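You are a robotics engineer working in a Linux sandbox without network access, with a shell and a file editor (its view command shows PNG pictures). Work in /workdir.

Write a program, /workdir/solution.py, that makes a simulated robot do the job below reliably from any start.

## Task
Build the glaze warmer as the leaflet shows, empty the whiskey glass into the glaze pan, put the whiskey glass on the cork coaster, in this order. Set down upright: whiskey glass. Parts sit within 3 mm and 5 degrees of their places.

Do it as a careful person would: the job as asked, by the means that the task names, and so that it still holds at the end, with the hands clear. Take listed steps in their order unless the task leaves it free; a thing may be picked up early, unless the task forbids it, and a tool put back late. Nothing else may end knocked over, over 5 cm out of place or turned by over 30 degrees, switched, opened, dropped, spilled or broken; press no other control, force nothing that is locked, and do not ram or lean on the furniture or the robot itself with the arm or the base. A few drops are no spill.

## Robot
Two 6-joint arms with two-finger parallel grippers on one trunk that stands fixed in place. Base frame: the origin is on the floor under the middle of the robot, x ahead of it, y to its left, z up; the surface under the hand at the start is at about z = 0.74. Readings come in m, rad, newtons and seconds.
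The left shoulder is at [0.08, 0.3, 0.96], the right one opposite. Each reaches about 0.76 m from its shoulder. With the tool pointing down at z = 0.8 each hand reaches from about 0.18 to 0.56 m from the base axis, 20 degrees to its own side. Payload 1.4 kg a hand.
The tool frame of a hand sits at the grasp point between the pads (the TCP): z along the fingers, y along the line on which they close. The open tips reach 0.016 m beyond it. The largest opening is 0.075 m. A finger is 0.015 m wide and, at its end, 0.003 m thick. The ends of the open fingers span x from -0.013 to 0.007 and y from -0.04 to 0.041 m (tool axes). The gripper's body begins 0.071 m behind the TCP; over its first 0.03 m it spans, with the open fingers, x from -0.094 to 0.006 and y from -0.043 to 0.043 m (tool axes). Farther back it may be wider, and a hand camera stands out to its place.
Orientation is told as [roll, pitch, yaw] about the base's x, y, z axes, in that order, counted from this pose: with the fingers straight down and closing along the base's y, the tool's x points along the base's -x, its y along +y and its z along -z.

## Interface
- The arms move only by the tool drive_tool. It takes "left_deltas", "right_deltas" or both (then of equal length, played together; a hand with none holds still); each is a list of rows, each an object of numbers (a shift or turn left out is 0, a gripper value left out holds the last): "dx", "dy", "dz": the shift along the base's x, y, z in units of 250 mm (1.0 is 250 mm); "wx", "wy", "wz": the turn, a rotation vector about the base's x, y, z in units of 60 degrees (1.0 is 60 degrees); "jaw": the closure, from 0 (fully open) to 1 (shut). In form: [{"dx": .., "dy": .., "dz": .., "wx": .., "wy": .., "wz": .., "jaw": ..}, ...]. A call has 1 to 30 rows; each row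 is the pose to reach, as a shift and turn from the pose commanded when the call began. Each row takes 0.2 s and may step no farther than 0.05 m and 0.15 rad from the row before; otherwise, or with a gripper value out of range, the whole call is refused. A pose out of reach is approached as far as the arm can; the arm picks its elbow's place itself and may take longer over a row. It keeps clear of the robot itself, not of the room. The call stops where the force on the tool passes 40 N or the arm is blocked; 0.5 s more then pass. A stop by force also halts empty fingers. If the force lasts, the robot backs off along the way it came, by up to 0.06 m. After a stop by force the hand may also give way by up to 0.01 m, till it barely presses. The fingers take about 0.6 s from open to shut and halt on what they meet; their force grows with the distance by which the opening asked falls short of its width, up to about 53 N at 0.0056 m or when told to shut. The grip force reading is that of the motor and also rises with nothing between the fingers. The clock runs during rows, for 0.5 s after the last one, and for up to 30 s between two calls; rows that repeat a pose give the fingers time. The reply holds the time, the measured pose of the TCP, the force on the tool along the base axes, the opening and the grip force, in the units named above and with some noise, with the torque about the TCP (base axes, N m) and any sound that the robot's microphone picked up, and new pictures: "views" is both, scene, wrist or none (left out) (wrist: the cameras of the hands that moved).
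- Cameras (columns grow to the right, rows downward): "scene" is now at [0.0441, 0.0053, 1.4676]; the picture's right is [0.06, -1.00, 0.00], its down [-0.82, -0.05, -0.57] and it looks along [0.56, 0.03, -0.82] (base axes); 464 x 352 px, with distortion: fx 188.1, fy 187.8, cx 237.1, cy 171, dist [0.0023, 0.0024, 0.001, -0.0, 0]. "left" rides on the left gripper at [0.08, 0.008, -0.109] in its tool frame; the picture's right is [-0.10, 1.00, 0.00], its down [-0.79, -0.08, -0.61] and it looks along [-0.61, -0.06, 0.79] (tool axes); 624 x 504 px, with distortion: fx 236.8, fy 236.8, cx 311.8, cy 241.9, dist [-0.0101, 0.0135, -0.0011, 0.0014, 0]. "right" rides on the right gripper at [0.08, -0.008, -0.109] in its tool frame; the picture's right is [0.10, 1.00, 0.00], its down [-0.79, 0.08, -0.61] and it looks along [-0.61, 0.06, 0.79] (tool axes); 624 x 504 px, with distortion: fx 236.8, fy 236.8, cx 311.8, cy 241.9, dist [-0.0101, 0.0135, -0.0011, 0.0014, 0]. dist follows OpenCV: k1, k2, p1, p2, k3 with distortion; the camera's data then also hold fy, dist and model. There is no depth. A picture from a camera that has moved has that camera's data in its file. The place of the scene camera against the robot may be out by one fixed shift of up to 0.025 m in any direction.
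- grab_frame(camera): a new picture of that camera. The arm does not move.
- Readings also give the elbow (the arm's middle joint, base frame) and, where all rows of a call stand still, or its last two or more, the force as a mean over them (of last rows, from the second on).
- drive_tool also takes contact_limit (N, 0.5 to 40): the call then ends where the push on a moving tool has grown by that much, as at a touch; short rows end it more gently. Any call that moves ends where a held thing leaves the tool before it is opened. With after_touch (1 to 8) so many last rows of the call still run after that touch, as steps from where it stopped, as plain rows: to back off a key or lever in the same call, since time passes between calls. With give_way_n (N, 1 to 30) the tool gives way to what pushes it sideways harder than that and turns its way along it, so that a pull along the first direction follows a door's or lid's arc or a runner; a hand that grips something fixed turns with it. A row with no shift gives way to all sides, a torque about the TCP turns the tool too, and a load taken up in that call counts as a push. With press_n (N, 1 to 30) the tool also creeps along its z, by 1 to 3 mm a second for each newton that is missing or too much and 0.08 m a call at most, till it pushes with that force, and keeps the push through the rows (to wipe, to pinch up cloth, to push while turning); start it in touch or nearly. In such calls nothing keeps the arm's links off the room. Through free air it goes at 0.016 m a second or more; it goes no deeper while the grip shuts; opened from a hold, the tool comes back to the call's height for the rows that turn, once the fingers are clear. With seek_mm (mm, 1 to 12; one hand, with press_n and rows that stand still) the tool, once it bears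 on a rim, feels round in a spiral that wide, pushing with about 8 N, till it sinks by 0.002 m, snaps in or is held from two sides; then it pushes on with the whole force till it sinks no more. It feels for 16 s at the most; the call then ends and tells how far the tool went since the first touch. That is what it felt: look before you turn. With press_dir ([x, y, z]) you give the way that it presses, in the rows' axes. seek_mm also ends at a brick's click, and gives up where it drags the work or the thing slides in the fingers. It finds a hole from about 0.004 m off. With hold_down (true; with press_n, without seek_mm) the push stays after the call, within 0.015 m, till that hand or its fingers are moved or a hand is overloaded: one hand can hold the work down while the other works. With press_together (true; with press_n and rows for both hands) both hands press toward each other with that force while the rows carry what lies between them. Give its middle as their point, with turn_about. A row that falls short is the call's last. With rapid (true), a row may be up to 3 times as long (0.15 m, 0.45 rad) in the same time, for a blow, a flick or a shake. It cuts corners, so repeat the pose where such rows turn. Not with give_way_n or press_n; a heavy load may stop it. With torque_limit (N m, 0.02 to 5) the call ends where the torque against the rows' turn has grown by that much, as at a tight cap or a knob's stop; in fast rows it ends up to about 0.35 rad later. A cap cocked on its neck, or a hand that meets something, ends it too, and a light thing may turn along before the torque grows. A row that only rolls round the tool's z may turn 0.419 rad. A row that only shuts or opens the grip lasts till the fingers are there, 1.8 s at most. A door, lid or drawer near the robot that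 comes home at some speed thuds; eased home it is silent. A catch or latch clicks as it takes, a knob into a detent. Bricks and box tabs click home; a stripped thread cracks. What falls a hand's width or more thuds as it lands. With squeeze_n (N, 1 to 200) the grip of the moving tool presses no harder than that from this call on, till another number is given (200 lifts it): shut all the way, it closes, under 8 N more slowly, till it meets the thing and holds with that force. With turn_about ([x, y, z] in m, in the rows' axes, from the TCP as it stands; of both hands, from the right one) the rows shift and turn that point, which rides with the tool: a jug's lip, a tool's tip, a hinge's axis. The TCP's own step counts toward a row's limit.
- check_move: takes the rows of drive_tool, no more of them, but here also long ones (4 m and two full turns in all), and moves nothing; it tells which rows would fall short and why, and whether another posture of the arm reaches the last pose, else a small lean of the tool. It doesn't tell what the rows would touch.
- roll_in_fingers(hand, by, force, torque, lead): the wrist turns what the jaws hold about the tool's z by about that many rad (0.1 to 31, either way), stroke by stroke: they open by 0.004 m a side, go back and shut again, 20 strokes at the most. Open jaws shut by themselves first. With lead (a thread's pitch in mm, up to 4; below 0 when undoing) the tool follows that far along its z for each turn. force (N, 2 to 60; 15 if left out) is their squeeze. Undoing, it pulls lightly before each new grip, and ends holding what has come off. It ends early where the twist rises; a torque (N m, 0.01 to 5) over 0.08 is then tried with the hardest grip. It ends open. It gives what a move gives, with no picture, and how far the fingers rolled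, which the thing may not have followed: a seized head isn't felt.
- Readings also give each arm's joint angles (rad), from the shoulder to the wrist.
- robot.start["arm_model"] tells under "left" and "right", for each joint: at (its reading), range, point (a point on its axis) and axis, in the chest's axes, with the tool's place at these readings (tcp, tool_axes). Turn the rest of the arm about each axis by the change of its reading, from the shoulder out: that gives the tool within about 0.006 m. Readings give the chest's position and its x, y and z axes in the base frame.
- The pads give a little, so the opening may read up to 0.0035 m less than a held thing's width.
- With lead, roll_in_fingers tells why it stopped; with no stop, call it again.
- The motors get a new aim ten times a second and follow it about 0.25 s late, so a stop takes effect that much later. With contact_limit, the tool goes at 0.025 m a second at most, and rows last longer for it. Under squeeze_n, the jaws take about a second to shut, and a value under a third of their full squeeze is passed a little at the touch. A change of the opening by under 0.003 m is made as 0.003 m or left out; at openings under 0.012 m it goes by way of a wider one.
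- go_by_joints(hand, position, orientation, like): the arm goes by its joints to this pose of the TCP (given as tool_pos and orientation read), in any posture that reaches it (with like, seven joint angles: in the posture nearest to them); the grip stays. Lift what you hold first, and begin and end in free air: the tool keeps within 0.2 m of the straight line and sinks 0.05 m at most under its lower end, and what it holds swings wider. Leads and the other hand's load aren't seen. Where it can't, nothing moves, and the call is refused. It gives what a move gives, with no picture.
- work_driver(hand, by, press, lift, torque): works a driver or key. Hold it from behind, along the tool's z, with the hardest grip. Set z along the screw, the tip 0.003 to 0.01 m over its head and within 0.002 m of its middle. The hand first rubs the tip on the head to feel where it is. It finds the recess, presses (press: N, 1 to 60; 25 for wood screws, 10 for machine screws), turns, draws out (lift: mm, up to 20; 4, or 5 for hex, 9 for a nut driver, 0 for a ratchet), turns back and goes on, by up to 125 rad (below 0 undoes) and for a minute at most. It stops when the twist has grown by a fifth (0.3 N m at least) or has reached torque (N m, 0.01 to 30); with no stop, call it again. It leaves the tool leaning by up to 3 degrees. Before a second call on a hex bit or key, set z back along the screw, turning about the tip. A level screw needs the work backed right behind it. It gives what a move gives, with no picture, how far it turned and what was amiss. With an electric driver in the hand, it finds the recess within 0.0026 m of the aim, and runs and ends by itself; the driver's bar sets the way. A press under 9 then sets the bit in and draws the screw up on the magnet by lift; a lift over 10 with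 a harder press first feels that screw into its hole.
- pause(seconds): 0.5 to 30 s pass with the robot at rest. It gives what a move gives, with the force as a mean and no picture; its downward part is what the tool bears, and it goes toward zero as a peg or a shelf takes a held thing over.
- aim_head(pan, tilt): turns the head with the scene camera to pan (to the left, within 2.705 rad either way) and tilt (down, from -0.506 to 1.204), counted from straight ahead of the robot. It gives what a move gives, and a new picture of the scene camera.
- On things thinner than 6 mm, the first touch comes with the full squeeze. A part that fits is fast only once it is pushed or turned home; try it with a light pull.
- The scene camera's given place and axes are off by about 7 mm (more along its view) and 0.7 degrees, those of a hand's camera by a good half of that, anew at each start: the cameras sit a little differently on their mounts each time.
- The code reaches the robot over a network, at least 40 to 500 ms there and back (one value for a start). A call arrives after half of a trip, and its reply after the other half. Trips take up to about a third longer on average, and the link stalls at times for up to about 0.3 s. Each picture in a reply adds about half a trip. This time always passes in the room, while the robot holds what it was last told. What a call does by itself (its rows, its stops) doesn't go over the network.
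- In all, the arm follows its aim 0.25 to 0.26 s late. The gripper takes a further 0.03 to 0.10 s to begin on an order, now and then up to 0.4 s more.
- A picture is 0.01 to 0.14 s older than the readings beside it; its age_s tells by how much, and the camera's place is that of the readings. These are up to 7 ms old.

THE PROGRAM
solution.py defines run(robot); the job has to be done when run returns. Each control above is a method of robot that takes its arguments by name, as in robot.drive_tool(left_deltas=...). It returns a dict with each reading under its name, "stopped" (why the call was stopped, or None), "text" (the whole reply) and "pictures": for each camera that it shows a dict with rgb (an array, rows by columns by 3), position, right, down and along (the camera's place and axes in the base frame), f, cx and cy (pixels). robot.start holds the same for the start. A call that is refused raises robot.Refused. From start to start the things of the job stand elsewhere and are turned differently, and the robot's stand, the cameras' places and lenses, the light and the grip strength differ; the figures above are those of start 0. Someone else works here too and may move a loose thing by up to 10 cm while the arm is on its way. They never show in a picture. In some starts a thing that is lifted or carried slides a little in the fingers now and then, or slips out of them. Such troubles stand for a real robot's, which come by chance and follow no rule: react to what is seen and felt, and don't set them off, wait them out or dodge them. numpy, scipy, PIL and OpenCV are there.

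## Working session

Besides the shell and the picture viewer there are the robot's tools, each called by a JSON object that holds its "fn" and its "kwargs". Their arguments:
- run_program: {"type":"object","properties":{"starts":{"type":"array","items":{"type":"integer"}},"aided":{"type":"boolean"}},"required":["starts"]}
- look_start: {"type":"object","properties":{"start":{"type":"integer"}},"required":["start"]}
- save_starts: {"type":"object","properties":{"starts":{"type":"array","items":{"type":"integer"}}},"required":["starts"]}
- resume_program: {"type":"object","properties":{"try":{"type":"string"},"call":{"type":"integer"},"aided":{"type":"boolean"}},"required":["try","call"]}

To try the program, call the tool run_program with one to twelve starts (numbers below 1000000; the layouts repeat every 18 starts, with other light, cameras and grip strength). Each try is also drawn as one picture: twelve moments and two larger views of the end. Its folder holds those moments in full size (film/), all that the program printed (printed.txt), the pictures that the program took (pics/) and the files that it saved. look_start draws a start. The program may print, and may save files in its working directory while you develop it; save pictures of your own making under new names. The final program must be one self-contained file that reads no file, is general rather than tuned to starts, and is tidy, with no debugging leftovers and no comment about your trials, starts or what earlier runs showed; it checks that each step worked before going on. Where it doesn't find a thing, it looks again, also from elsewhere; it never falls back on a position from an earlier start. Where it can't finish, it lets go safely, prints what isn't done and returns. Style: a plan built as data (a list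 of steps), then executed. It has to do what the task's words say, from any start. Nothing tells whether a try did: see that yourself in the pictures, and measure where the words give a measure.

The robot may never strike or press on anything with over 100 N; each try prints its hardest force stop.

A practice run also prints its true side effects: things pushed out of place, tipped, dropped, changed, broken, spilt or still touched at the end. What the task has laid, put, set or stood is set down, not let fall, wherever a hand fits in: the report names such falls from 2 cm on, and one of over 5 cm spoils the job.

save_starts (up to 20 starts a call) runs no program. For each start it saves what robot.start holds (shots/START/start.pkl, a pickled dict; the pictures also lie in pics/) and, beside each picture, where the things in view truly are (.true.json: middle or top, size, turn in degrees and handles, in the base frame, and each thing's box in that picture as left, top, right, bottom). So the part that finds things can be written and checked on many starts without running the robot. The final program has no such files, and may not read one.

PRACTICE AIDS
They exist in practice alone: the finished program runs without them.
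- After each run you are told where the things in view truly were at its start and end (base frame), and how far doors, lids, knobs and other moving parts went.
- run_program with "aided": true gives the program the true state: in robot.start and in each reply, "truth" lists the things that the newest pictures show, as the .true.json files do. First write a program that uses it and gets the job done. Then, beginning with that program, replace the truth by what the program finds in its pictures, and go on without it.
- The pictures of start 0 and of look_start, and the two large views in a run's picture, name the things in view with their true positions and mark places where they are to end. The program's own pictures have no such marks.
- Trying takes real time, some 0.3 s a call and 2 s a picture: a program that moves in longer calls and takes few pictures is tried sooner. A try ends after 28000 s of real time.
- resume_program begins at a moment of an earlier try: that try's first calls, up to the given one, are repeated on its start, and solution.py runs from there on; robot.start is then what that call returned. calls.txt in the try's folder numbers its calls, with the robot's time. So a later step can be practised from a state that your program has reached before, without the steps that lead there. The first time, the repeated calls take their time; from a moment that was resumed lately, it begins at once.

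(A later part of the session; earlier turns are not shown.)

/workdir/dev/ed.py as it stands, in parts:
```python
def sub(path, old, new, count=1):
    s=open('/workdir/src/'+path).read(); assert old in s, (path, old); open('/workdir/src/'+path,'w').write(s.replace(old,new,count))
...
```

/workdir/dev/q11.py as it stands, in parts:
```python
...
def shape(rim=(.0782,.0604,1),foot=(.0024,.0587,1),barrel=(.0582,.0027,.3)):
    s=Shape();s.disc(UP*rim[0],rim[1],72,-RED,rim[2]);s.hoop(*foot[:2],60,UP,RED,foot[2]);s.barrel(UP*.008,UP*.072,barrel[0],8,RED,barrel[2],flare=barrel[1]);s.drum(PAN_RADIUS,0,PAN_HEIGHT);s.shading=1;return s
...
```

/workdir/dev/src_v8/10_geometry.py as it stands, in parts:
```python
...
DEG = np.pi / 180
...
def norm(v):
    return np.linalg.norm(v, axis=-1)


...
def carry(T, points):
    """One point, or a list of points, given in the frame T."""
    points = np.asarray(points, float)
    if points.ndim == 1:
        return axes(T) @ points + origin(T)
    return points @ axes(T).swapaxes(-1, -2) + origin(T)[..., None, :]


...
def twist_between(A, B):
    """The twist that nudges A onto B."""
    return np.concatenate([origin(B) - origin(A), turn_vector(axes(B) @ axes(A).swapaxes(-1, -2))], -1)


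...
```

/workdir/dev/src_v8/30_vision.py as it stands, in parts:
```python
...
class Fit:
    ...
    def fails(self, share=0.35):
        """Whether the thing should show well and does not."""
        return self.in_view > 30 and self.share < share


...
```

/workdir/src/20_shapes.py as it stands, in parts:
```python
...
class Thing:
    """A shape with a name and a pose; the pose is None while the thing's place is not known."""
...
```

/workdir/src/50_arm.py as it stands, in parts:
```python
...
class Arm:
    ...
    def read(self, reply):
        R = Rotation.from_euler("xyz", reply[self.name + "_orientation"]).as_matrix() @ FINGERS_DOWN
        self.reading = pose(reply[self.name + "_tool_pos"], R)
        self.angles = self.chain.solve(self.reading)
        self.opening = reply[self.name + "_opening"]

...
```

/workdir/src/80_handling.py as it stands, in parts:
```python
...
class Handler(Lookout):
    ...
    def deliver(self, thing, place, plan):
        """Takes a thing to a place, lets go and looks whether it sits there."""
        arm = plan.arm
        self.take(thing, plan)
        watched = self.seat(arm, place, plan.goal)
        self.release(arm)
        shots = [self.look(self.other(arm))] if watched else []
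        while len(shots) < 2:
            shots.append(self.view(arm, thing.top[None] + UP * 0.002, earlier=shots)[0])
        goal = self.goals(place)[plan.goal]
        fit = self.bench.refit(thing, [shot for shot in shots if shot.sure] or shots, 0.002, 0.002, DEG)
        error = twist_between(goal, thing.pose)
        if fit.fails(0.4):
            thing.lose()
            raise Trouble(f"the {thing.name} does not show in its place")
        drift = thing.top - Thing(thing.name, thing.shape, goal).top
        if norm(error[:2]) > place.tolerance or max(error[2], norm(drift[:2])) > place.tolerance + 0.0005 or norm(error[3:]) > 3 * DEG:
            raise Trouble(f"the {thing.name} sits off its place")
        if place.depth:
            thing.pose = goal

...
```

```bash
cd /workdir; cat src/60_bench.py src/70_looking.py
```

```text
# ------------------------------------------------------------------------------------------ bench

FIXED, FRAMES = ("board", "rack"), ("far frame", "near frame")
BOARD_HALF = np.array([0.170, 0.280])
SHAPES = {"board": board_shape, "rack": rack_shape, "base": base_shape, "plate": plate_shape,
          "near frame": frame_shape, "far frame": frame_shape, "can": can_shape, "pan": pan_shape,
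          "glass": glass_shape, "coaster": coaster_shape}

# Where the board holds the kit, from the middle of its top.
KIT = {"board": pose(), "base": pose((0.060, 0, 0)), "plate": pose((0.070, -0.185, RAIL_HEIGHT)),
       "rack": upright((-0.110, -0.180, 0), np.pi / 2),
       "near frame": upright((-0.134, -0.180, RACK_HEIGHT), np.pi / 2),
       "far frame": upright((-0.086, -0.180, RACK_HEIGHT), np.pi / 2)}

# Radius of the foot of each round thing.
FEET = {"pan": 0.051, "can": 0.027, "glass": 0.024, "coaster": 0.042}

# A side frame about its middle, and the four ways in which it looks the same.
FROM_MIDDLE = pose(-UP * FRAME_HEIGHT / 2)
FLIPS = inverse(FROM_MIDDLE) @ pose(R=turn(np.pi * np.vstack([np.zeros(3), np.eye(3)]))) @ FROM_MIDDLE
FRAME_SLOTS = [pose((0, side * PEG_ACROSS, BASE_HEIGHT)) for side in (1, -1)]

# A side frame on its face, with its middle at the origin.
LYING = pose(R=turn(np.pi / 2 * X_AXIS)) @ FROM_MIDDLE


def tumbles(most, spins):
    """Attitudes of a fallen thing, by spin and by tilt (in degrees), and the numbers of the tilts next to each."""
    index = np.arange(200)
    tilt = np.arccos(1 - index / 99.5)
    tilts = turn(times(tilt, circle(0, 1, 200)[0][index * 77 % 200]))[tilt <= most * DEG]
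    neighbours = np.argsort(-tilts[..., 2] @ tilts[..., 2].T)[:, 1:7]
    return tilts @ axes(spun(pose(), spins))[:, None], neighbours


TUMBLES = {"can": tumbles(180, [0]), "pan": tumbles(180, [0]), "plate": tumbles(50, range(0, 180, 9))}


class Bench:
    """The things in front of the robot, as far as they have been found."""

    def __init__(self):
        self.things = {name: Thing(name, shape()) for name, shape in SHAPES.items()}
        self.table = Thing("table", block_shape((0.15, -1, 0.7), (1.2, 1, TABLE_Z)), pose())
        self.trunk = Thing("trunk", trunk_shape(), pose())
        self.leaflet = Thing("leaflet", block_shape((0.185, -0.26, -0.012), (0.42, 0.26, 0.26)))
        self.headroom = Thing("headroom", block_shape((-0.26, -0.38, 0), (0.2, 0.46, 0.09)))
        self.mounted = {}

    def __getitem__(self, name):
        return self.things[name]

    @property
    def scenery(self):
        return [thing for thing in self.things.values() if thing.pose is not None]

    @property
    def obstacles(self):
        return self.scenery + [self.table, self.trunk, self.leaflet]

    @property
    def lost(self):
        return [thing for thing in self.things.values() if thing.pose is None]

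    def mount(self, thing, support):
        self.mounted[thing] = support, inverse(support.pose) @ thing.pose

    def move(self, thing, where):
        """Notes a thing's new pose; what is mounted on it goes along."""
        thing.pose = where
        for part, (support, place) in self.mounted.items():
            if support is thing:
                part.pose = where @ place

    def lay_kit(self, board):
        self.leaflet.pose = self.headroom.pose = board
        for name, place in KIT.items():
            self[name].pose = board @ place

    def find_kit(self, shot):
        """Looks for the board and its base in a picture of the scene camera."""
        kit = Thing("kit", board_shape())
        kit.shape.edges = np.vstack([kit.shape.edges, carry_edges(KIT["base"], self["base"].shape.edges)])
        places = grid(np.array([0.45, 0, BOARD_Z]), 0.2, 0.3, 0.006)
        stated, found = shot.pose, []
        for board in likely_poses([shot], kit, spun(pose(places), [-6, -3, 0, 3, 6]), 3, blur=1.0):
            kit.pose, shot.pose = board, stated
            fit = fit_edges(shot, [shot], [kit], (), spread(0.015, 0.8 * DEG))
            seen = stated @ inverse(shot.pose) @ board
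            found.append((fit, upright(np.r_[origin(seen)[:2], BOARD_Z], yaw_of(seen))))
        fit, board = max(found, key=lambda f: f[0].matched)
        self.lay_kit(board)
        return fit.holds(0.35, 60)

    def nearest_edge(self, places):
        """The way out over the board's nearest edge, and how far beyond that edge each place is."""
        local = carry(inverse(self["board"].pose), places)
        beyond = np.abs(local[..., :2]) - BOARD_HALF
        return (np.eye(3)[beyond.argmax(-1)] * np.sign(local)) @ axes(self["board"].pose).T, beyond.max(-1)

    def resting_poses(self, places, foot):
        """How a round foot may rest at places on the board's plane: on it, on the table, or on both."""
        places = places[np.minimum(self.leaflet.distance(places), self["rack"].distance(places)) > foot - 0.01]
        out, beyond = self.nearest_edge(places)
        overhang = np.clip(beyond, 0, foot)
        slope = np.arcsin((BOARD_Z - TABLE_Z) / (foot + overhang))
        leaning = pose(places - times(slope * overhang, UP), turn(times(slope, np.cross(UP, out))))
        return np.concatenate([pose(places[beyond < 0.012]), leaning[(beyond > -0.015) & (beyond < foot)],
                               pose(places[beyond > foot - 0.006] + UP * (TABLE_Z - BOARD_Z))])

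    def heights(self, places):
        """How high the known things reach at each place."""
        levels = np.arange(TABLE_Z, TABLE_Z + 0.18, 0.002)
        points = places[:, None] * [1, 1, 0] + times(levels, UP)
        return np.max([np.where(thing.distance(points) < 0.001, levels, TABLE_Z).max(1) for thing in self.scenery], 0)

    def fallen_poses(self, thing, middle, reach, pitch=0.007):
        """Poses near a place in which a fallen thing lies on the others and cannot tip any lower."""
        skin, (attitudes, neighbours) = thing.shape.skin(0.01), TUMBLES[thing.name]
        centre, cells = (skin.min(0) + skin.max(0)) / 2, np.rint(np.array(reach) / pitch).astype(int)
        margin = 1 + int(norm(skin - centre).max() / pitch)
        places = grid(middle * [1, 1, 0], *cells * pitch, pitch)
        ground = self.heights(grid(middle, *(cells + margin) * pitch, pitch)).reshape(2 * (cells[::-1] + margin) + 1)
        ground = np.lib.stride_tricks.sliding_window_view(ground.astype(np.float32), 2 * cells[::-1] + 1)

        def height_of_centre(R):
            points = ((skin - centre) @ R.T).astype(np.float32)
            column, row = np.rint(points[:, :2].T / pitch).astype(int) + margin
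            return (ground[row, column] - points[:, 2, None, None]).max(0).ravel()

        poses = []
        for tilts in attitudes:
            z = np.array([height_of_centre(R) for R in tilts])
            tilt, place = np.nonzero(z < z[neighbours].min(1) + 0.002)
            poses.append(pose(places[place] + times(z[tilt, place], UP), tilts[tilt]) @ pose(-centre))
        return np.concatenate(poses)

    def free_spots(self, thing):
        """Poses where a thing could rest level and clear of the others, the nearest first."""
        foot, board = FEET.get(thing.name, 0.055), self["board"].pose
        places = grid(np.array([0, 0.14, 0]), 0.17 - foot, 0.27, 0.025)
        beyond = np.abs(places[:, 1]) - BOARD_HALF[1]
        places[beyond > 0, 2] = TABLE_Z - BOARD_Z
        spots = pose(carry(board, places[np.abs(beyond) > foot + 0.005]))
        spots = spun(spots, [yaw_of(thing.pose) / DEG] if thing.name in ("can", "glass") else range(0, 360, 30))
        if thing.name in FRAMES:
            spots = shifted(spots @ LYING, UP * 0.004) @ FLIPS[int(thing.pose[2, 1] < 0)]
        elif thing.name == "plate":
            spots = np.concatenate([spots, spun(board @ KIT["plate"], range(0, 360, 90))])
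        skin = carry(spots, thing.shape.skin())
        others = [other for other in self.scenery + [self.leaflet] if other is not thing and other.name != "board"]
        spots = spots[np.min([other.distance(skin).min(1) for other in others], axis=0) > 0.02]
        return spots[np.argsort(effort(twist_between(thing.pose, spots) * [1, 1, 1, 0.2, 0.2, 0.2]))]

    def refit(self, thing, shots, shift=0.004, rise=0.001, tilt=0.5 * DEG, spin=2 * DEG):
        """Fits a thing near where it is thought to be."""
        return fit_edges(thing, shots, [thing], self.scenery, spread([shift, shift, rise], [tilt, tilt, spin]))

    def follow(self, thing, shots, least=0.0, **doubts):
        """Follows a thing that has shifted, from a least size on only where that fits clearly better; gives the fit."""
        before = thing.pose
        fit = self.refit(thing, shots, **doubts)
        after, thing.pose = thing.pose, before
        moved = fit.holds(0.62, 25) and norm(fit.twist[:3]) + 0.05 * norm(fit.twist[3:]) > least
        if moved and least:
            moved = fit.share > self.refit(thing, shots, 0.0002, 0.0002, 0.05 * DEG, 0.1 * DEG).share + 0.15
        self.move(thing, after if moved else before)
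        return fit

    def guesses(self, thing, shots, middle, reach):
        """Likely poses for a thing, the usual ones first, each with the doubt about its height and tilt."""
        probe = Thing(thing.name, bowl_shape() if thing.name == "pan" else thing.shape)
        board = self["board"].pose

        def best(poses, count, blur, rise, tilt):
            for probe.pose in likely_poses(shots, probe, poses, count, blur):
                self.refit(probe, shots, rise=rise, tilt=max(tilt, 0.15 * min(tilt_of(probe.pose), 0.3)), spin=tilt)
                if thing.name == "pan":
                    probe.pose = likely_poses(shots, thing, spun(probe.pose, range(0, 360, 3)), 1)[0]
                yield probe.pose, min(rise, 0.003), min(tilt, 3 * DEG)

        if thing.name in FEET:
            poses = self.resting_poses(grid(middle, *reach, 0.004), FEET[thing.name])
            yield from best(poses, 8, 1.5, 0.001, 0.3 * DEG)
        elif thing.name == "base":
            poses = spun(pose(grid(middle, *reach, 0.007), axes(thing.last_pose)), range(-42, 43, 6))
            yield from best(poses, 4, 2.5, 0.001, 0.3 * DEG)
        elif thing.name == "plate":
            yield from [(board @ KIT["plate"], 0.002, tilt * DEG) for tilt in (0.3, 3)]
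        else:
            known = [other for other in self.scenery if other.name in FRAMES]
            for where in brass_poses(shots, known, middle + UP * 0.05, np.r_[reach, 0.06], 10):
                yield where, 0.003, 4 * DEG
        if thing.last_pose is not None and thing.name in TUMBLES:
            yield from best(self.fallen_poses(probe, middle, reach), 8, 2.5, 0.006, 7 * DEG)

    def search(self, thing, shots, middle, reach):
        """Looks for a lost thing within reach (along x and y) of a place on the board's plane."""
        others = [other for other in self.scenery if other.name not in FIXED and other not in self.mounted
                  and not (other.name == "base" and thing.last_pose is not None)]
        found = []
        for number, (thing.pose, rise, tilt) in enumerate(self.guesses(thing, shots, middle, reach)):
            fit = self.refit(thing, shots, rise=rise, tilt=tilt, spin=3 * DEG)
            where, thing.pose = thing.pose, None
            skin = carry(where, thing.shape.skin())
            has_room = all(other.distance(skin).min() > -0.0035 for other in others)
            if has_room and fit.holds(0.5 if thing.name in FRAMES else 0.57, 35):
                found.append((fit, where))
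            if number > 0 and any(fit.holds(0.72, 60) for fit, _ in found):
                break
        if found:
            self.move(thing, max(found, key=lambda f: f[0].share * f[0].matched)[1])


# ---------------------------------------------------------------------------------------- looking

class Lookout:
    """Moves the arms through free air and finds things with their cameras."""

    def __init__(self, robot):
        self.robot = robot
        self.bench = Bench()
        self.arms = [Arm(robot, "right"), Arm(robot, "left")]
        self.chance = np.random.default_rng(0)
        self.watched_from, self.missed_from = defaultdict(list), defaultdict(list)

    def other(self, arm):
        return self.arms[arm is self.arms[0]]

    def holder(self, thing):
        return next((arm for arm in self.arms if arm.load is thing), None)

    @property
    def loose(self):
        return [thing for thing in self.bench.scenery
                if thing.name not in FIXED and thing not in self.bench.mounted and not self.holder(thing)]

    def in_the_way(self, arm):
        """What a travelling arm keeps clear of, with the room that a loose thing may take up anywhere."""
        return self.bench.obstacles + [self.bench.headroom, self.other(arm).body]

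    def travel(self, arm, target):
        path = arm.route(arm.tool, target, self.in_the_way(arm), self.chance)
        if path is None:
            raise Trouble(f"the {arm.name} hand has no clear way")
        arm.follow(path[1:], STEADY if arm.load else BRISK)

    def park(self, arm):
        """Takes an empty hand out of the way."""
        aside = pose((0.27, arm.side * 0.54, 0.97), tool_axes(arm.side * 40 * DEG, 20 * DEG))
        if not arm.load and norm(origin(aside) - origin(arm.tool)) > 0.05:
            self.travel(arm, aside)

    def look(self, arm):
        """A picture of a hand's camera, placed by the board and by the base unless that has shifted."""
        shot, base = arm.shoot(), self.bench["base"]
        shot.in_front = [self.other(arm).body]
        fixed = [self.bench[name] for name in FIXED]
        if base.pose is not None:
            arm.calibrate(shot, fixed + [base], self.bench.scenery)
        if not shot.sure:
            arm.calibrate(shot, fixed, self.bench.scenery)
        return shot

    def sight(self, arm, tools, points, subject=None):
        """How well the camera would see each point from each tool pose (0 to 1)."""
        pixels = arm.lens.project(carry(inverse(tools), points))
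        eyes = np.repeat(origin(tools @ arm.lens.pose), len(points), axis=0)
        points, seen = np.tile(points, (len(tools), 1)), arm.lens.shows(pixels).ravel()
        for thing in self.bench.scenery + [self.other(arm).body]:
            if thing is not subject and thing.name not in (*FIXED, "base"):
                back = inverse(thing.pose)
                seen &= ~thing.shape.hides(carry(back, points), carry(back, eyes), 0)
        steepness = np.clip(unit(eyes - points)[:, 2] / 0.6, 0, 1)
        return (seen * steepness * np.clip(0.28 / norm(eyes - points), 0, 1)).reshape(len(tools), -1)

    def viewpoints(self, arm, middle, leans, distances):
        """Tool poses within reach, and clear of everything, whose camera faces a point."""
        heading, lean, slant, distance = combinations(
            np.arange(-105, 106, 15) * DEG, np.array(leans) * DEG, np.array([5, 18, 30]) * DEG, distances)
        R = tool_axes(heading, lean)
        line_of_sight = np.einsum("nij,nj->ni", R, np.c_[-np.sin(slant), 0 * slant, np.cos(slant)])
        tools = pose(middle - times(distance, line_of_sight) - R @ origin(arm.lens.pose), R)
        tools = tools[arm.slack(tools) > 0.12]
        if len(tools):
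            gaps = arm.gaps(tools, arm.opening, self.in_the_way(arm)).min(2)
            tools = tools[(gaps.min(1) > 0.02) & (gaps[:, -1] > 0.06)]
        return tools

    def sight_of_base(self, arm, tools):
        place = self.bench["board"].pose @ KIT["base"]
        return self.sight(arm, tools, carry(place, self.bench["base"].shape.edges[::12, AT])).mean(1)

    def staleness(self, arm, tools, earlier):
        """How much the view from each tool pose would repeat that of earlier eyes."""
        return sum(np.exp(-(norm(origin(tools @ arm.lens.pose) - eye) / 0.1) ** 2) for eye in earlier)

    def view(self, arm, points, worth=1.0, earlier=()):
        """Goes where the points and the base show best, away from earlier shots, and looks."""
        self.park(self.other(arm))
        worth = np.ones(len(points)) * worth + 1e-6
        tools = self.viewpoints(arm, np.average(points, 0, worth), (0, 15, 30), (0.22, 0.27, 0.33, 0.42))
        if not len(tools):
            raise Trouble(f"the {arm.name} hand has no place to look from")
        sight = self.sight(arm, tools, points)
        merit = np.average(sight, 1, worth) + 0.4 * self.sight_of_base(arm, tools)
        merit -= 0.1 * effort(twist_between(arm.tool, tools))
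        merit -= 0.3 * self.staleness(arm, tools, [shot.eye for shot in earlier])
        self.travel(arm, tools[merit.argmax()])
        return self.look(arm), sight[merit.argmax()]

    def watch(self, arm, goal):
        """Brings the other hand's camera to a new place with a side view of the arm's load and its goal, if it can."""
        watcher, load = self.other(arm), arm.load
        tools = self.viewpoints(watcher, origin(goal) + UP * 0.03, (0, 15, 30, 45), (0.22, 0.27, 0.33, 0.4))
        if not len(tools):
            return False
        lines = unit(load.position - origin(tools @ watcher.lens.pose))
        own_line = unit((load.position - origin(arm.tool @ arm.lens.pose)) * [1, 1, 0])
        outline = carry(np.array([load.pose, goal]), load.shape.edges[::8, AT]).reshape(-1, 3)
        merit = 1.5 * self.sight(watcher, tools, outline, load).mean(1) + self.sight_of_base(watcher, tools)
        merit += np.abs(np.cross(lines, own_line)[:, 2]) - 0.5 * self.staleness(watcher, tools, self.watched_from[load])
        self.watched_from[load].append(origin(tools[merit.argmax()] @ watcher.lens.pose))
        self.travel(watcher, tools[merit.argmax()])
        return True

    def is_missing(self, thing, shots, least=0.0, **doubts):
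        """Whether a thing fails to show. A view that has once missed it where it was then found does not count."""
        missing = self.bench.follow(thing, shots, least, **doubts).fails()
        view = np.r_[8 * thing.position, shots[-1].eye]
        missing = missing and all(norm(view - earlier) > 0.05 for earlier in self.missed_from[thing])
        if missing and not self.holder(thing):
            self.missed_from[thing].append(view)
            thing.lose()
        return missing

    def roll_call(self, shots):
        """Makes sure that the loose things which should show in the shots are where they were."""
        shots = [shot for shot in shots if shot.sure]
        gone = [thing.name for thing in self.loose if shots and self.is_missing(thing, shots, 0.002)]
        if gone:
            raise Trouble("no longer in place: " + ", ".join(gone))

    def look_round(self, arm, thing):
        """Checks on all loose things, and most of all on one, from well above."""
        points = np.array([each.top + UP * 0.002 for each in [thing] + self.loose])
        self.roll_call([self.view(arm, points)[0]])

    def get_ready(self):
        """Finds the board with the kit and lifts both hands clear of it."""
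        found = self.bench.find_kit(Shot(self.robot.start["pictures"]["scene"]))
        for pan, tilt in ((0, 0.95), (0.3, 0.9), (-0.3, 0.9)):
            if not found:
                found = self.bench.find_kit(Shot(self.robot.aim_head(pan=pan, tilt=tilt)["pictures"]["scene"]))
        if not found:
            raise Trouble("the board with the kit is not in sight")
        for arm in self.arms:
            arm.rise(0.04, BRISK)

    def sweep(self, arms, points):
        """Pictures of the given arms, one each, that between them cover the points."""
        worth, shots = np.ones(len(points)), []
        for arm in arms:
            own_side = np.exp(arm.side * (points[:, 1] - points[:, 1].mean()) / 0.3)
            shot, sight = self.view(arm, points, worth * own_side, shots)
            shots.append(shot)
            worth *= 1 - 0.8 * sight * shot.sure
        return [shot for shot in shots if shot.sure]

    def take_stock(self, shots, middle, reach):
        """Checks the loose things against the shots, and searches a region in them for all that are lost."""
        with suppress(Trouble):
            self.roll_call(shots)
        for thing in self.bench.lost if shots else ():
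            self.bench.search(thing, shots, middle, reach)

    def find_lost(self):
        """Looks for each lost thing round its last place, then all over the board and the table near it."""
        bench, free = self.bench, [arm for arm in self.arms[::-1] if not arm.load]
        for thing in bench.lost:
            if thing.pose is None and thing.last_pose is not None:
                middle = np.r_[origin(thing.last_pose)[:2], BOARD_Z]
                arm = min(free, key=lambda a: norm(a.chain.shoulder - middle))
                self.take_stock(self.sweep([arm] * 3, grid(middle + UP * 0.03, 0.1, 0.1, 0.04)), middle, (0.15, 0.15))
        middle, shots = carry(bench["board"].pose, (-0.03, 0.03, 0)), []
        for arms in ([free[0]] * 3 + [free[-1]] * 2, [free[-1], free[0], free[0]]):
            if bench.lost:
                shots += self.sweep(arms, grid(middle + UP * 0.03, 0.2, 0.32, 0.04))
                self.take_stock(shots, middle, (0.24, 0.36))
        if bench.lost:
            raise Trouble("not found: " + ", ".join(thing.name for thing in bench.lost))
```

```bash
cd /workdir; cat src/20_shapes.py
```

```text
# ----------------------------------------------------------------------------------------- shapes

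TABLE_Z, BOARD_Z, RAIL_HEIGHT, RACK_HEIGHT = 0.740, 0.752, 0.016, 0.014
BASE_HEIGHT, RECESS_DEPTH = 0.017, 0.011
PEG_ALONG, PEG_ACROSS, PEG_LENGTH = 0.042, 0.060, 0.009
FRAME_HEIGHT, PLATE_THICKNESS = 0.062, 0.004
PAN_RADIUS, PAN_HEIGHT = 0.061, 0.078
GLASS_RADIUS, GLASS_HEIGHT, COASTER_HEIGHT = 0.027, 0.080, 0.006
HANDLE = np.array([[0.084, 0, 0.0681], [0.152, 0, 0.0767]])

# How red, green and blue change on crossing an edge inwards; ANY takes every change of colour.
DARK = -np.ones(3) / 3
YELLOW = np.array([0.5, 0.5, -1.0])
BLUE = np.array([-1.0, 0.0, 1.0])
RED = np.array([1.0, -0.7, -0.3])
ANY = np.zeros(3)

# Columns of a table of edge samples. A sample shows where both of its faces look at the camera.
AT, ALONG, INWARD, FACE, OTHER_FACE, COLOUR = (slice(i, i + 3) for i in range(0, 18, 3))
WEIGHT = 18


def edge_table(at, along, inward, face, other_face, colour, weight):
    columns = [np.broadcast_to(c, at.shape) for c in (at, along, inward, face, other_face, colour)]
    return np.hstack(columns + [np.full((len(at), 1), float(weight))])


def carry_edges(T, edges):
    moved = edges.copy()
    moved[:, :15] = (edges[:, :15].reshape(-1, 3) @ T[:3, :3].T).reshape(-1, 15)
    moved[:, AT] += T[:3, 3]
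    return moved


def line(a, b, count, margin=0.06):
    a, b = np.array(a, float), np.array(b, float)
    return a + np.linspace(margin, 1 - margin, count)[:, None] * (b - a), unit(b - a)


def circle(centre, radius, count):
    """Points, tangents and outward normals of a level circle."""
    angle = (np.arange(count) + 0.5) * 2 * np.pi / count
    out = np.c_[np.cos(angle), np.sin(angle), np.zeros(count)]
    return centre + radius * out, np.cross(UP, out), out


class Shape:
    """Edges that a camera can see on a part, and the solids that it fills."""

    def __init__(self):
        self.edges = np.zeros((0, 19))
        self.barrels = []
        self.solids = []
        self.shading = None
        self.tint = None

    def mark(self, at, along, inward, face, colour, weight=1.0, other_face=None):
        other_face = face if other_face is None else other_face
        self.edges = np.vstack([self.edges, edge_table(at, along, inward, face, other_face, colour, weight)])

    def corner(self, at, along, a, b, colour, from_a=1.0, from_b=1.0, crease=0.0):
        """The edge between faces a and b: an outline seen from either one, a crease from both."""
        if from_a:
            self.mark(at, along, -b, a, colour, from_a, -b)
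        if from_b:
            self.mark(at, along, -a, b, colour, from_b, -a)
        if crease:
            self.mark(at, along, -b, a, ANY, crease, b)

    def slab(self, half, bottom, top, colour, pitch, crease=0.0, foot=1.0):
        """The edges of a box round the z axis."""
        for out in (X_AXIS, Y_AXIS, -X_AXIS, -Y_AXIS):
            side = np.cross(UP, out)
            middle, reach = out * (np.abs(out[:2]) @ half), side * (np.abs(side[:2]) @ half)
            count = max(4, int(2 * norm(reach) / pitch))
            at, along = line(middle - reach, middle + reach, count, 0.06 if count > 4 else 0.25)
            self.corner(at + UP * top, along, UP, out, colour, crease=crease)
            self.corner(at + UP * bottom, along, out, -UP, colour, foot, foot)

    def disc(self, centre, radius, count, colour, weight=1.0):
        at, along, out = circle(np.array(centre, float), radius, count)
        self.mark(at, along, -out, UP, colour, weight)

    def hoop(self, z, radius, count, inward, colour, weight=1.0):
        at, along, out = circle(UP * z, radius, count)
        self.mark(at, along, inward, out, colour, weight)

    def barrel(self, a, b, radius, count, colour, weight=1.0, flare=0.0, nearest=0.0):
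        """A round bar from a to b, whose outline counts from a nearest distance on."""
        self.barrels.append((np.array(a, float), np.array(b, float), radius, count, colour, weight, flare, nearest))

    def box(self, low, high):
        low, high = np.array(low, float), np.array(high, float)
        self.solids.append((False, (low + high) / 2, (high - low) / 2))

    def drum(self, radius, bottom, top, at=(0, 0)):
        self.solids.append((True, np.r_[at, (bottom + top) / 2], np.array([radius, radius, (top - bottom) / 2])))

    def edges_from(self, eye):
        """All edge samples, with the outlines that the round parts show to an eye."""
        tables = [self.edges]
        for a, b, radius, count, colour, weight, flare, nearest in self.barrels:
            at, along = line(a, b, count, 0.1)
            radii = radius + flare * np.linspace(0.1, 0.9, count)
            across = eye - a - along * ((eye - a) @ along)
            if norm(across) > max(1.2 * radius, nearest):
                near, side = radius / norm(across), np.cross(along, unit(across))
                for sign in (1, -1):
                    out = unit(across) * near + sign * side * np.sqrt(1 - near ** 2)
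                    view = unit(eye - at)
                    tables.append(edge_table(at + times(radii, out), along, -out, view, view, colour, weight))
        return np.vstack(tables)

    def distance(self, points):
        """Signed distance of points from the solids."""
        nearest = np.full(points.shape[:-1], np.inf)
        for round_, centre, half in self.solids:
            x, y, z = (np.abs(points[..., i] - centre[i]) for i in range(3))
            sides = [np.hypot(x, y) - half[0]] if round_ else [x - half[0], y - half[1]]
            d = np.array(sides + [z - half[2]])
            nearest = np.minimum(nearest, np.sqrt((np.maximum(d, 0) ** 2).sum(0)) + np.minimum(d.max(0), 0))
        return nearest

    def skin(self, pitch=0.024):
        """Points that cover the solids."""
        points = []
        for round_, centre, half in self.solids:
            x, y, z = (np.linspace(-h, h, 2 + int(2 * h / pitch)) for h in half)
            if round_:
                points += [circle(centre + UP * level, half[0], 4 + int(6 * half[0] / pitch))[0] for level in z]
            else:
                points.append(centre + combinations(x, y, z).T)
        return np.vstack(points)

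    def hides(self, points, eye, grow, first=None):
        """Which points lie behind or in the (first so many) solids, grown by a margin, seen from an eye."""
        hidden = np.zeros(len(points), bool)
        ray = eye - points + 1e-9
        for round_, centre, half in self.solids[:first]:
            start, half = points - centre, half + grow
            a, b = (-half - start) / ray, (half - start) / ray
            enter, leave = np.minimum(a, b).max(1), np.maximum(a, b).min(1)
            if round_:
                square = (ray[:, :2] ** 2).sum(1)
                middle = -(start[:, :2] * ray[:, :2]).sum(1) / square
                chord = np.sqrt(np.maximum(middle ** 2 - ((start[:, :2] ** 2).sum(1) - half[..., 0] ** 2) / square, 0))
                enter, leave = np.maximum(enter, middle - chord), np.minimum(leave, middle + chord)
            hidden |= (enter < leave) & (leave > 0) & (enter < 1)
        return hidden


class Balls:
    """A shape made of balls, each a centre and a radius."""

    def __init__(self, balls):
        self.centres, self.radii = balls[:, :3], balls[:, 3]

    def distance(self, points):
        squares = (points ** 2).sum(-1)[..., None] - 2 * points @ self.centres.T + (self.centres ** 2).sum(-1)
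        return (np.sqrt(np.maximum(squares, 0)) - self.radii).min(-1)

    def hides(self, points, eye, grow):
        ray, out = (eye - points)[:, None], self.centres - points[:, None]
        share = np.clip((out * ray).sum(-1) / (ray ** 2).sum(-1), 0, 1)
        return (norm(out - times(share, ray)) < self.radii + grow).any(-1)


def peg_holes():
    return [np.array([a * PEG_ALONG, b * PEG_ACROSS, 0]) for a in (-1, 1) for b in (-1, 1)]


def board_shape():
    s = Shape()
    s.slab((0.1697, 0.2798), -0.011, 0, -YELLOW, 0.012, foot=0.3)
    s.box((-0.170, -0.280, -0.012), (0.170, 0.280, 0))
    for rail in (0.020, 0.120):
        s.box((rail - 0.005, -0.235, 0), (rail + 0.005, -0.135, RAIL_HEIGHT))
    return s


def rack_shape():
    s = Shape()
    s.slab((0.065, 0.040), 0, 0.0136, YELLOW, 0.008, foot=0.0)
    s.box((-0.065, -0.040, 0), (0.065, 0.040, RACK_HEIGHT))
    return s


def block_shape(low, high):
    s = Shape()
    s.box(low, high)
    return s


def trunk_shape():
    """The robot's own deck with the mast of its head and both shoulders."""
    s = block_shape((-0.3, -0.47, 0.7), (0.17, 0.47, 0.87))
    s.drum(0.05, 0.87, 1.5, (-0.035, 0))
    for side in (1, -1):
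        s.drum(0.06, 0.87, 1.02, (0.06, side * 0.3))
    return s


def base_shape():
    s = Shape()
    s.slab((0.0727, 0.0727), 0.0035, BASE_HEIGHT, DARK, 0.006, crease=0.4, foot=0.8)
    for hole in peg_holes():
        s.disc(hole + UP * BASE_HEIGHT, 0.0044, 10, DARK)
    at, along, out = circle(UP * BASE_HEIGHT, 0.0288, 36)
    s.mark(at, along, -out, UP, DARK, 1.0, -out)
    s.box((-0.073, -0.073, 0), (0.073, 0.073, BASE_HEIGHT))
    return s


def can_shape():
    s = Shape()
    s.hoop(0.0137, 0.0281, 40, UP, BLUE)
    s.hoop(0.0344, 0.0281, 40, -UP, BLUE)
    s.barrel(UP * 0.0137, UP * 0.0344, 0.0281, 6, BLUE)
    at, along, out = circle(UP * 0.0396, 0.0272, 40)
    s.mark(at, along, -out, UP, ANY, 0.7, -out)
    s.drum(0.028, 0, 0.040)
    return s


def frame_shape():
    """Long axis along x, origin under the middle of the lower bar."""
    s = Shape()
    lines = [(wall, (-half, 0, z), (half, 0, z), count) for wall, half, z, count in (
        (-UP, 0.037, 0.0005, 14), (UP, 0.028, 0.0148, 10), (-UP, 0.028, 0.0472, 10), (UP, 0.037, 0.0619, 14))]
    for side in (1, -1):
        lines += [(-side * X_AXIS, (side * 0.0362, 0, 0.023), (side * 0.0362, 0, 0.039), 4),
                  (side * X_AXIS, (side * 0.0539, 0, 0.002), (side * 0.0539, 0, 0.060), 12)]
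        x = side * PEG_ALONG
        for z in (-0.007, FRAME_HEIGHT + 0.002):
            s.barrel((x, 0, z), (x, 0, z + 0.005), 0.0035, 3, YELLOW, 0.5)
        s.drum(0.004, -PEG_LENGTH, FRAME_HEIGHT + PEG_LENGTH, (x, 0))
        s.box((side * 0.045 - 0.009, -0.004, 0), (side * 0.045 + 0.009, 0.004, FRAME_HEIGHT))
    for face, (wall, a, b, count) in itertools.product((Y_AXIS, -Y_AXIS), lines):
        at, along = line(a, b, count)
        s.corner(at + face * 0.004, along, face, wall, YELLOW, crease=0.4)
    s.box((-0.054, -0.004, 0), (0.054, 0.004, 0.015))
    s.box((-0.054, -0.004, 0.047), (0.054, 0.004, FRAME_HEIGHT))
    return s


def frame_probes(low, high):
    """Some points in a side frame's middle plane whose signed distance from it lies within bounds."""
    points = combinations(np.arange(-62, 63), [0], np.arange(-8, 71)).T / 1000
    distances = frame_shape().distance(points)
    points = points[(distances > low) & (distances < high)]
    return points[::len(points) // 40]


FRAME_CORE, FRAME_HALO = frame_probes(-1, -0.0025), frame_probes(0.005, 1)
FRAME_BLOCK = block_shape((-0.054, -0.004, 0), (0.054, 0.004, FRAME_HEIGHT))


def plate_shape():
    s = Shape()
    s.slab((0.0729, 0.0729), 0.0002, 0.0039, ANY, 0.006, crease=0.5)
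    s.disc(UP * 0.0039, 0.0355, 40, ANY)
    at, along, out = circle(UP * 0.0002, 0.0355, 40)
    s.mark(at, along, -out, -out, ANY)
    for hole in peg_holes():
        s.disc(hole + UP * 0.0039, 0.0045, 10, ANY)
    s.box((-0.073, -0.073, 0), (0.073, 0.073, PLATE_THICKNESS))
    return s


def bowl_shape():
    s = Shape()
    s.disc(UP * 0.0782, 0.0604, 72, -RED)
    at, along, out = circle(UP * 0.0779, 0.0608, 72)
    s.mark(at, along, -UP, out, RED, 1.0, 0.08 * out - UP)
    s.hoop(0.0024, 0.0587, 60, UP, RED)
    s.barrel(UP * 0.008, UP * 0.072, 0.0582, 8, RED, 0.3, flare=0.0027)
    s.drum(0.0597, 0, 0.04)
    s.drum(PAN_RADIUS, 0.04, PAN_HEIGHT)
    s.shading = 2
    return s


def pan_shape():
    """Origin under the middle of the bowl, handle along x."""
    s = bowl_shape()
    s.barrel(*HANDLE, 0.0088, 14, ANY, nearest=0.1)
    s.barrel((0.063, 0, 0.0654), HANDLE[0], 0.0045, 4, RED, nearest=0.1)
    s.box((0.061, -0.009, 0.059), (0.152, 0.009, 0.086))
    return s


def glass_shape():
    s = Shape()
    s.disc(UP * GLASS_HEIGHT, 0.0269, 40, DARK)
    s.disc(UP * GLASS_HEIGHT, 0.0246, 40, -DARK)
    at, along, _ = circle(UP * GLASS_HEIGHT, 0.026, 24)
    s.mark(at, along, -UP, -UP, DARK)
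    s.hoop(0.0003, 0.0245, 32, UP, ANY)
    s.barrel(UP * 0.008, UP * 0.060, 0.0252, 10, ANY, 0.5, flare=0.001)
    s.drum(GLASS_RADIUS, 0, GLASS_HEIGHT)
    s.shading = 0
    return s


def coaster_shape():
    s = Shape()
    at, along, out = circle(UP * 0.0053, 0.0419, 56)
    s.mark(at, along, -out, UP, ANY)
    s.drum(0.042, 0, COASTER_HEIGHT)
    s.tint = YELLOW
    return s


# Outline of each open finger of the right hand in tool axes: up the inner side, round the tip and
# down the outer side. The left hand is its mirror image.
FINGER_OUTLINES = 1e-3 * np.array([
    [[-48.0, -39.8, -32.7], [-9.9, -37.7, 12.0], [4.0, -38.3, 18.0], [5.7, -40.6, 16.4],
     [6.0, -45.3, -11.6], [4.9, -62.0, -48.5], [4.5, -62.3, -68.1]],
    [[-55.6, 39.6, -41.6], [-8.9, 37.0, 12.9], [4.1, 37.6, 17.5], [5.8, 39.8, 16.3],
     [5.9, 44.6, -11.2], [6.3, 62.0, -53.4], [6.8, 61.5, -60.6]]])
WIDEST = 0.075


def finger_outlines(side, opening):
    outlines = FINGER_OUTLINES * [1, -side, 1]
    return outlines + np.sign(outlines) * Y_AXIS * (opening - WIDEST) / 2


def fingers_shape(side, opening):
    s = Shape()
    for outline in finger_outlines(side, opening):
        inside = outline[[0, 1, 4, 5]].mean(0)
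        for a, b, count in zip(outline, outline[1:], (14, 4, 2, 8, 14, 6)):
            at, along = line(a, b, count, 0.3 if count == 2 else 0.12)
            s.mark(at, along, unit(inside - (a + b) / 2), np.array([0.6, 0, -0.8]), DARK)
    return s


def hand_balls(opening):
    """Balls (centre in tool axes, radius) that fill the fingers, and others for the body and camera."""
    finger = 1e-3 * np.array([[-7, 13, 2], [3, 15, 2], [-14, 3, 3], [3, 3, 3], [-24, -10, 4], [-10, -10, 4],
                              [2, -10, 4], [-34, -28, 8], [-18, -28, 8], [-2, -28, 8], [-42, -46, 12],
                              [-24, -46, 12], [-6, -46, 12], [-82, -64, 12], [-56, -62, 12], [-32, -62, 12],
                              [-6, -62, 12]])
    x, z, radius = finger.T
    fingers = np.vstack([np.c_[x, sign * (opening / 2 + radius), z, radius] for sign in (1, -1)])
    palm = combinations((-79, -56, -33, -9), (-47, -16, 16, 47), [-86], [15]).T
    rest = [[-44, 0, -115, 34], [-44, 0, -145, 34], [-44, 0, -166, 40],
            [86, 0, -117, 26], [55, 0, -130, 14], [25, 0, -135, 14]]
    return fingers, 1e-3 * np.vstack([palm, rest])


class Thing:
    """A shape with a name and a pose; the pose is None while the thing's place is not known."""

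    def __init__(self, name, shape, where=None):
        self.name, self.shape, self.pose, self.last_pose = name, shape, where, None

    def lose(self):
        if self.pose is not None:
            self.pose, self.last_pose = None, self.pose

    @property
    def position(self):
        return origin(self.pose)

    @property
    def top(self):
        skin = carry(self.pose, self.shape.skin())
        return np.r_[skin[:, :2].mean(0), skin[:, 2].max()]

    def distance(self, points):
        return self.shape.distance(carry(inverse(self.pose), points))
```

```bash
cd /workdir; python3 - <<'EOF'
exec(open('/workdir/dev/ed.py').read())
sub('20_shapes.py', '''        return np.vstack(points)

    def hides(self, points, eye, grow, first=None):''', '''        return np.vstack(points)

    @property
    def middle(self):
        skin = self.skin(0.01)
        return (skin.min(0) + skin.max(0)) / 2

    def hides(self, points, eye, grow, first=None):''')
sub('60_bench.py', '''centre, cells = (skin.min(0) + skin.max(0)) / 2, np.rint''', '''centre, cells = thing.shape.middle, np.rint''')
sub('80_handling.py', '''        error = twist_between(goal, thing.pose)
        if fit.fails(0.4):''', '''        if fit.fails(0.4):''')
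sub('80_handling.py', '''        drift = thing.top - Thing(thing.name, thing.shape, goal).top
        if norm(error[:2]) > place.tolerance or max(error[2], norm(drift[:2])) > place.tolerance + 0.0005 or norm(error[3:]) > 3 * DEG:
''', '''        error, drift = twist_between(goal, thing.pose), carry(thing.pose - goal, thing.shape.middle)
        if max(norm(error[:2]) + 0.0005, error[2], norm(drift[:2])) > place.tolerance + 0.0005 \\
                or norm(error[3:]) > 3 * DEG:
''')
EOF
grep -n "drift" src/80_handling.py; export OMP_NUM_THREADS=1 OPENBLAS_NUM_THREADS=1; ./build.sh dev/full.py; cat dev/full.py | head -80; cat dev/p4.py | head -70
```

```text
195:        error, drift = twist_between(goal, thing.pose), carry(thing.pose - goal, thing.shape.middle)
196:        if max(norm(error[:2]) + 0.0005, error[2], norm(drift[:2])) > place.tolerance + 0.0005 \

def traced(cls, name, after=None):
    f = getattr(cls, name)
    def g(self, *a, **k):
        r = f(self, *a, **k)
        if after: after(self, r, *a)
        return r
    setattr(cls, name, g)
GOAL = [None]
_seat = Handler.seat
def seat_(self, arm, place, number):
    GOAL[0] = (self, place, number); say('-- seat', arm.load.name, arm.name, 'grip z-lean %.0f' % (np.arccos(-arm.tool[2, 2]) / DEG))
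    try: return _seat(self, arm, place, number)
    finally: GOAL[0] = None
Handler.seat = seat_
def off_(arm):
    if GOAL[0] and arm.load:
        j, place, n = GOAL[0]
        if j.bench[place.support].pose is not None: return tw(twist_between(j.goals(place)[n], arm.load.pose))
    return ''
traced(Arm, 'ease', lambda s, r, t, *a: say('ease', s.name, a, off_(s) or 'err ' + tw(twist_between(t, s.tool)), 'F', R_.last[s.name + '_contact_force']))
traced(Handler, 'measure', lambda s, r, arm, *a: say('measured', off_(arm)))
traced(Arm, 'set_fingers', lambda s, r, *a: say('fingers', s.name, '%.4f' % s.opening, R_.last[s.name + '_grasp_force'], R_.last[s.name + '_contact_force']))
traced(Handler, 'deliver', lambda s, r, thing, *a: truth_of(thing.name.split()[-1]))
traced(Bench, 'search', lambda s, r, thing, *a: (say('search', thing.name, None if thing.pose is None else (thing.position, round(yaw_of(thing.pose) / DEG), round(tilt_of(thing.pose) / DEG))), thing.last_pose is None or truth_of(thing.name.split()[-1])))
_carry_out = carry_out
def carry_out(handler, step):
    say('=====', step.text, 't', R_.last['time_s']); return _carry_out(handler, step)
_init = Trouble.__init__
def init_(self, text): _init(self, '[%d] %s' % (R_.n, text)); say('TROUBLE', text)
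Trouble.__init__ = init_
_run = run
def run(robot): dev_run(robot, _run)
def snapshot(h):
    b = h.bench
    return dict(call=R_.n, poses={n: (t.pose, t.last_pose) for n, t in b.things.items()}, mounted={t.name: (s.name, p) for t, (s, p) in b.mounted.items()},
                arms=[dict(cal=(a.calibration.state, a.calibration.covariance), lens=a.lens.pose, cov=np.packbits(a.lens.covered), aim=a.aim, load=a.load and a.load.name, lit=a.load_in_tool) for a in h.arms])
SNAPS = []
_recover = Handler.recover
def recover_(self):
    SNAPS.append(snapshot(self)); pickle.dump(SNAPS, open('snaps.pkl', 'wb')); _recover(self)
Handler.recover = recover_
# offline: for each layout plan all transfers and routes with load, report which kind of route was needed
exec(open('/workdir/dev/t.py').read());exec(open('/workdir/dev/fake.py').read())
_p=itertools.product;LAST=[0]
def prod(*a):
    for i,x in enumerate(_p(*a)):
        if len(a)==3 and callable(x[1]): LAST[0]=(x[0],x[1].__name__[0],x[2].__name__[0])
        yield x
itertools.product=prod
class P(Handler):
    def go(s,arm,a,b,tag):
        t=time.time();r=arm.route(a,b,s.in_the_way(arm),s.chance)
        if r is None or LAST[0][:2]!=(0.018,'p'): out.append(f'{tag}:{None if r is None else LAST[0]} {time.time()-t:.0f}s')
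    def deliver(s,th,place,p,pour=False):
        g=s.goals(place)[p.goal];arm=p.arm
        if p.giving: th.pose=g;return
        park=pose((0.27, arm.side * 0.54, 0.97), tool_axes(arm.side * 40 * DEG, 20 * DEG))
        arm.opening=p.grips.opening;s.go(arm,park,above(th.pose@p.grip),'to '+th.name)
        arm.load,arm.load_in_tool,arm.opening=th,inverse(p.grip),p.grips.width
        a,b=s.hover(arm,th.pose@p.grip),s.hover(arm,g@p.grip)
        for n,x,y in (('lift',a,th.pose@p.grip),('wait',b,g@p.grip)):
            if norm(origin(x)-origin(above(y)))>.001: out.append(f'{n} {th.name} {1e3*(x[2,3]-y[2,3]):.0f}/{1e3*(above(y)[2,3]-y[2,3]):.0f}')
        if pour:
            c,path=plan_pour(arm,s.bench.obstacles,th,s.bench['pan'],p.grip);s.go(arm,a,path[0],'pour');a=path[0];out.append('c%.1f'%c)
        s.go(arm,a,b,th.name);arm.load=arm.load_in_tool=None;th.pose=g;arm.opening=p.grips.opening;s.go(arm,above(g@p.grip),park,'from '+th.name)
    def take(s,th,p): s.deliver(th,ON_COASTER,p,True);raise StopIteration
j=P(Fake(0))
for a in j.arms: a.reading=pose((0.27, a.side * 0.54, 0.97), tool_axes(a.side * 40 * DEG, 20 * DEG));a.angles=a.chain.solve(a.reading)
for s in eval(sys.argv[1]):
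    j.bench=b=Bench();T=truth(s);b.lay_kit(T['board'])
    for n in FEET: b[n].pose=T[n]
    n=''
    if s>=18:
        rng=np.random.default_rng(s);n=list(FEET)[s//18%4]
        for _ in range(100):
            a=rng.uniform(0,6.3);Q=shifted(T[n],rng.uniform(.04,.1)*np.array([np.cos(a),np.sin(a),0]))
            if min(o.distance(carry(Q,b[n].shape.skin())).min() for o in b.scenery if o.name not in (n,'board'))>.005 and Q[0,3]>T['board'][0,3]-.17: b[n].pose=Q;break
    out=[];t=time.time()
    for st in [*PLAN[:5],PLAN[6]]:
        try: st.action(j,th:=j.choose(st.things),st.place)
        except Trouble as e: out.append("NONE "+th.name);th.pose=j.goals(st.place)[0];b.mount(th,b[st.place.support])
        except StopIteration: pass
    print(s,n,' | '.join(out),flush=True)
```

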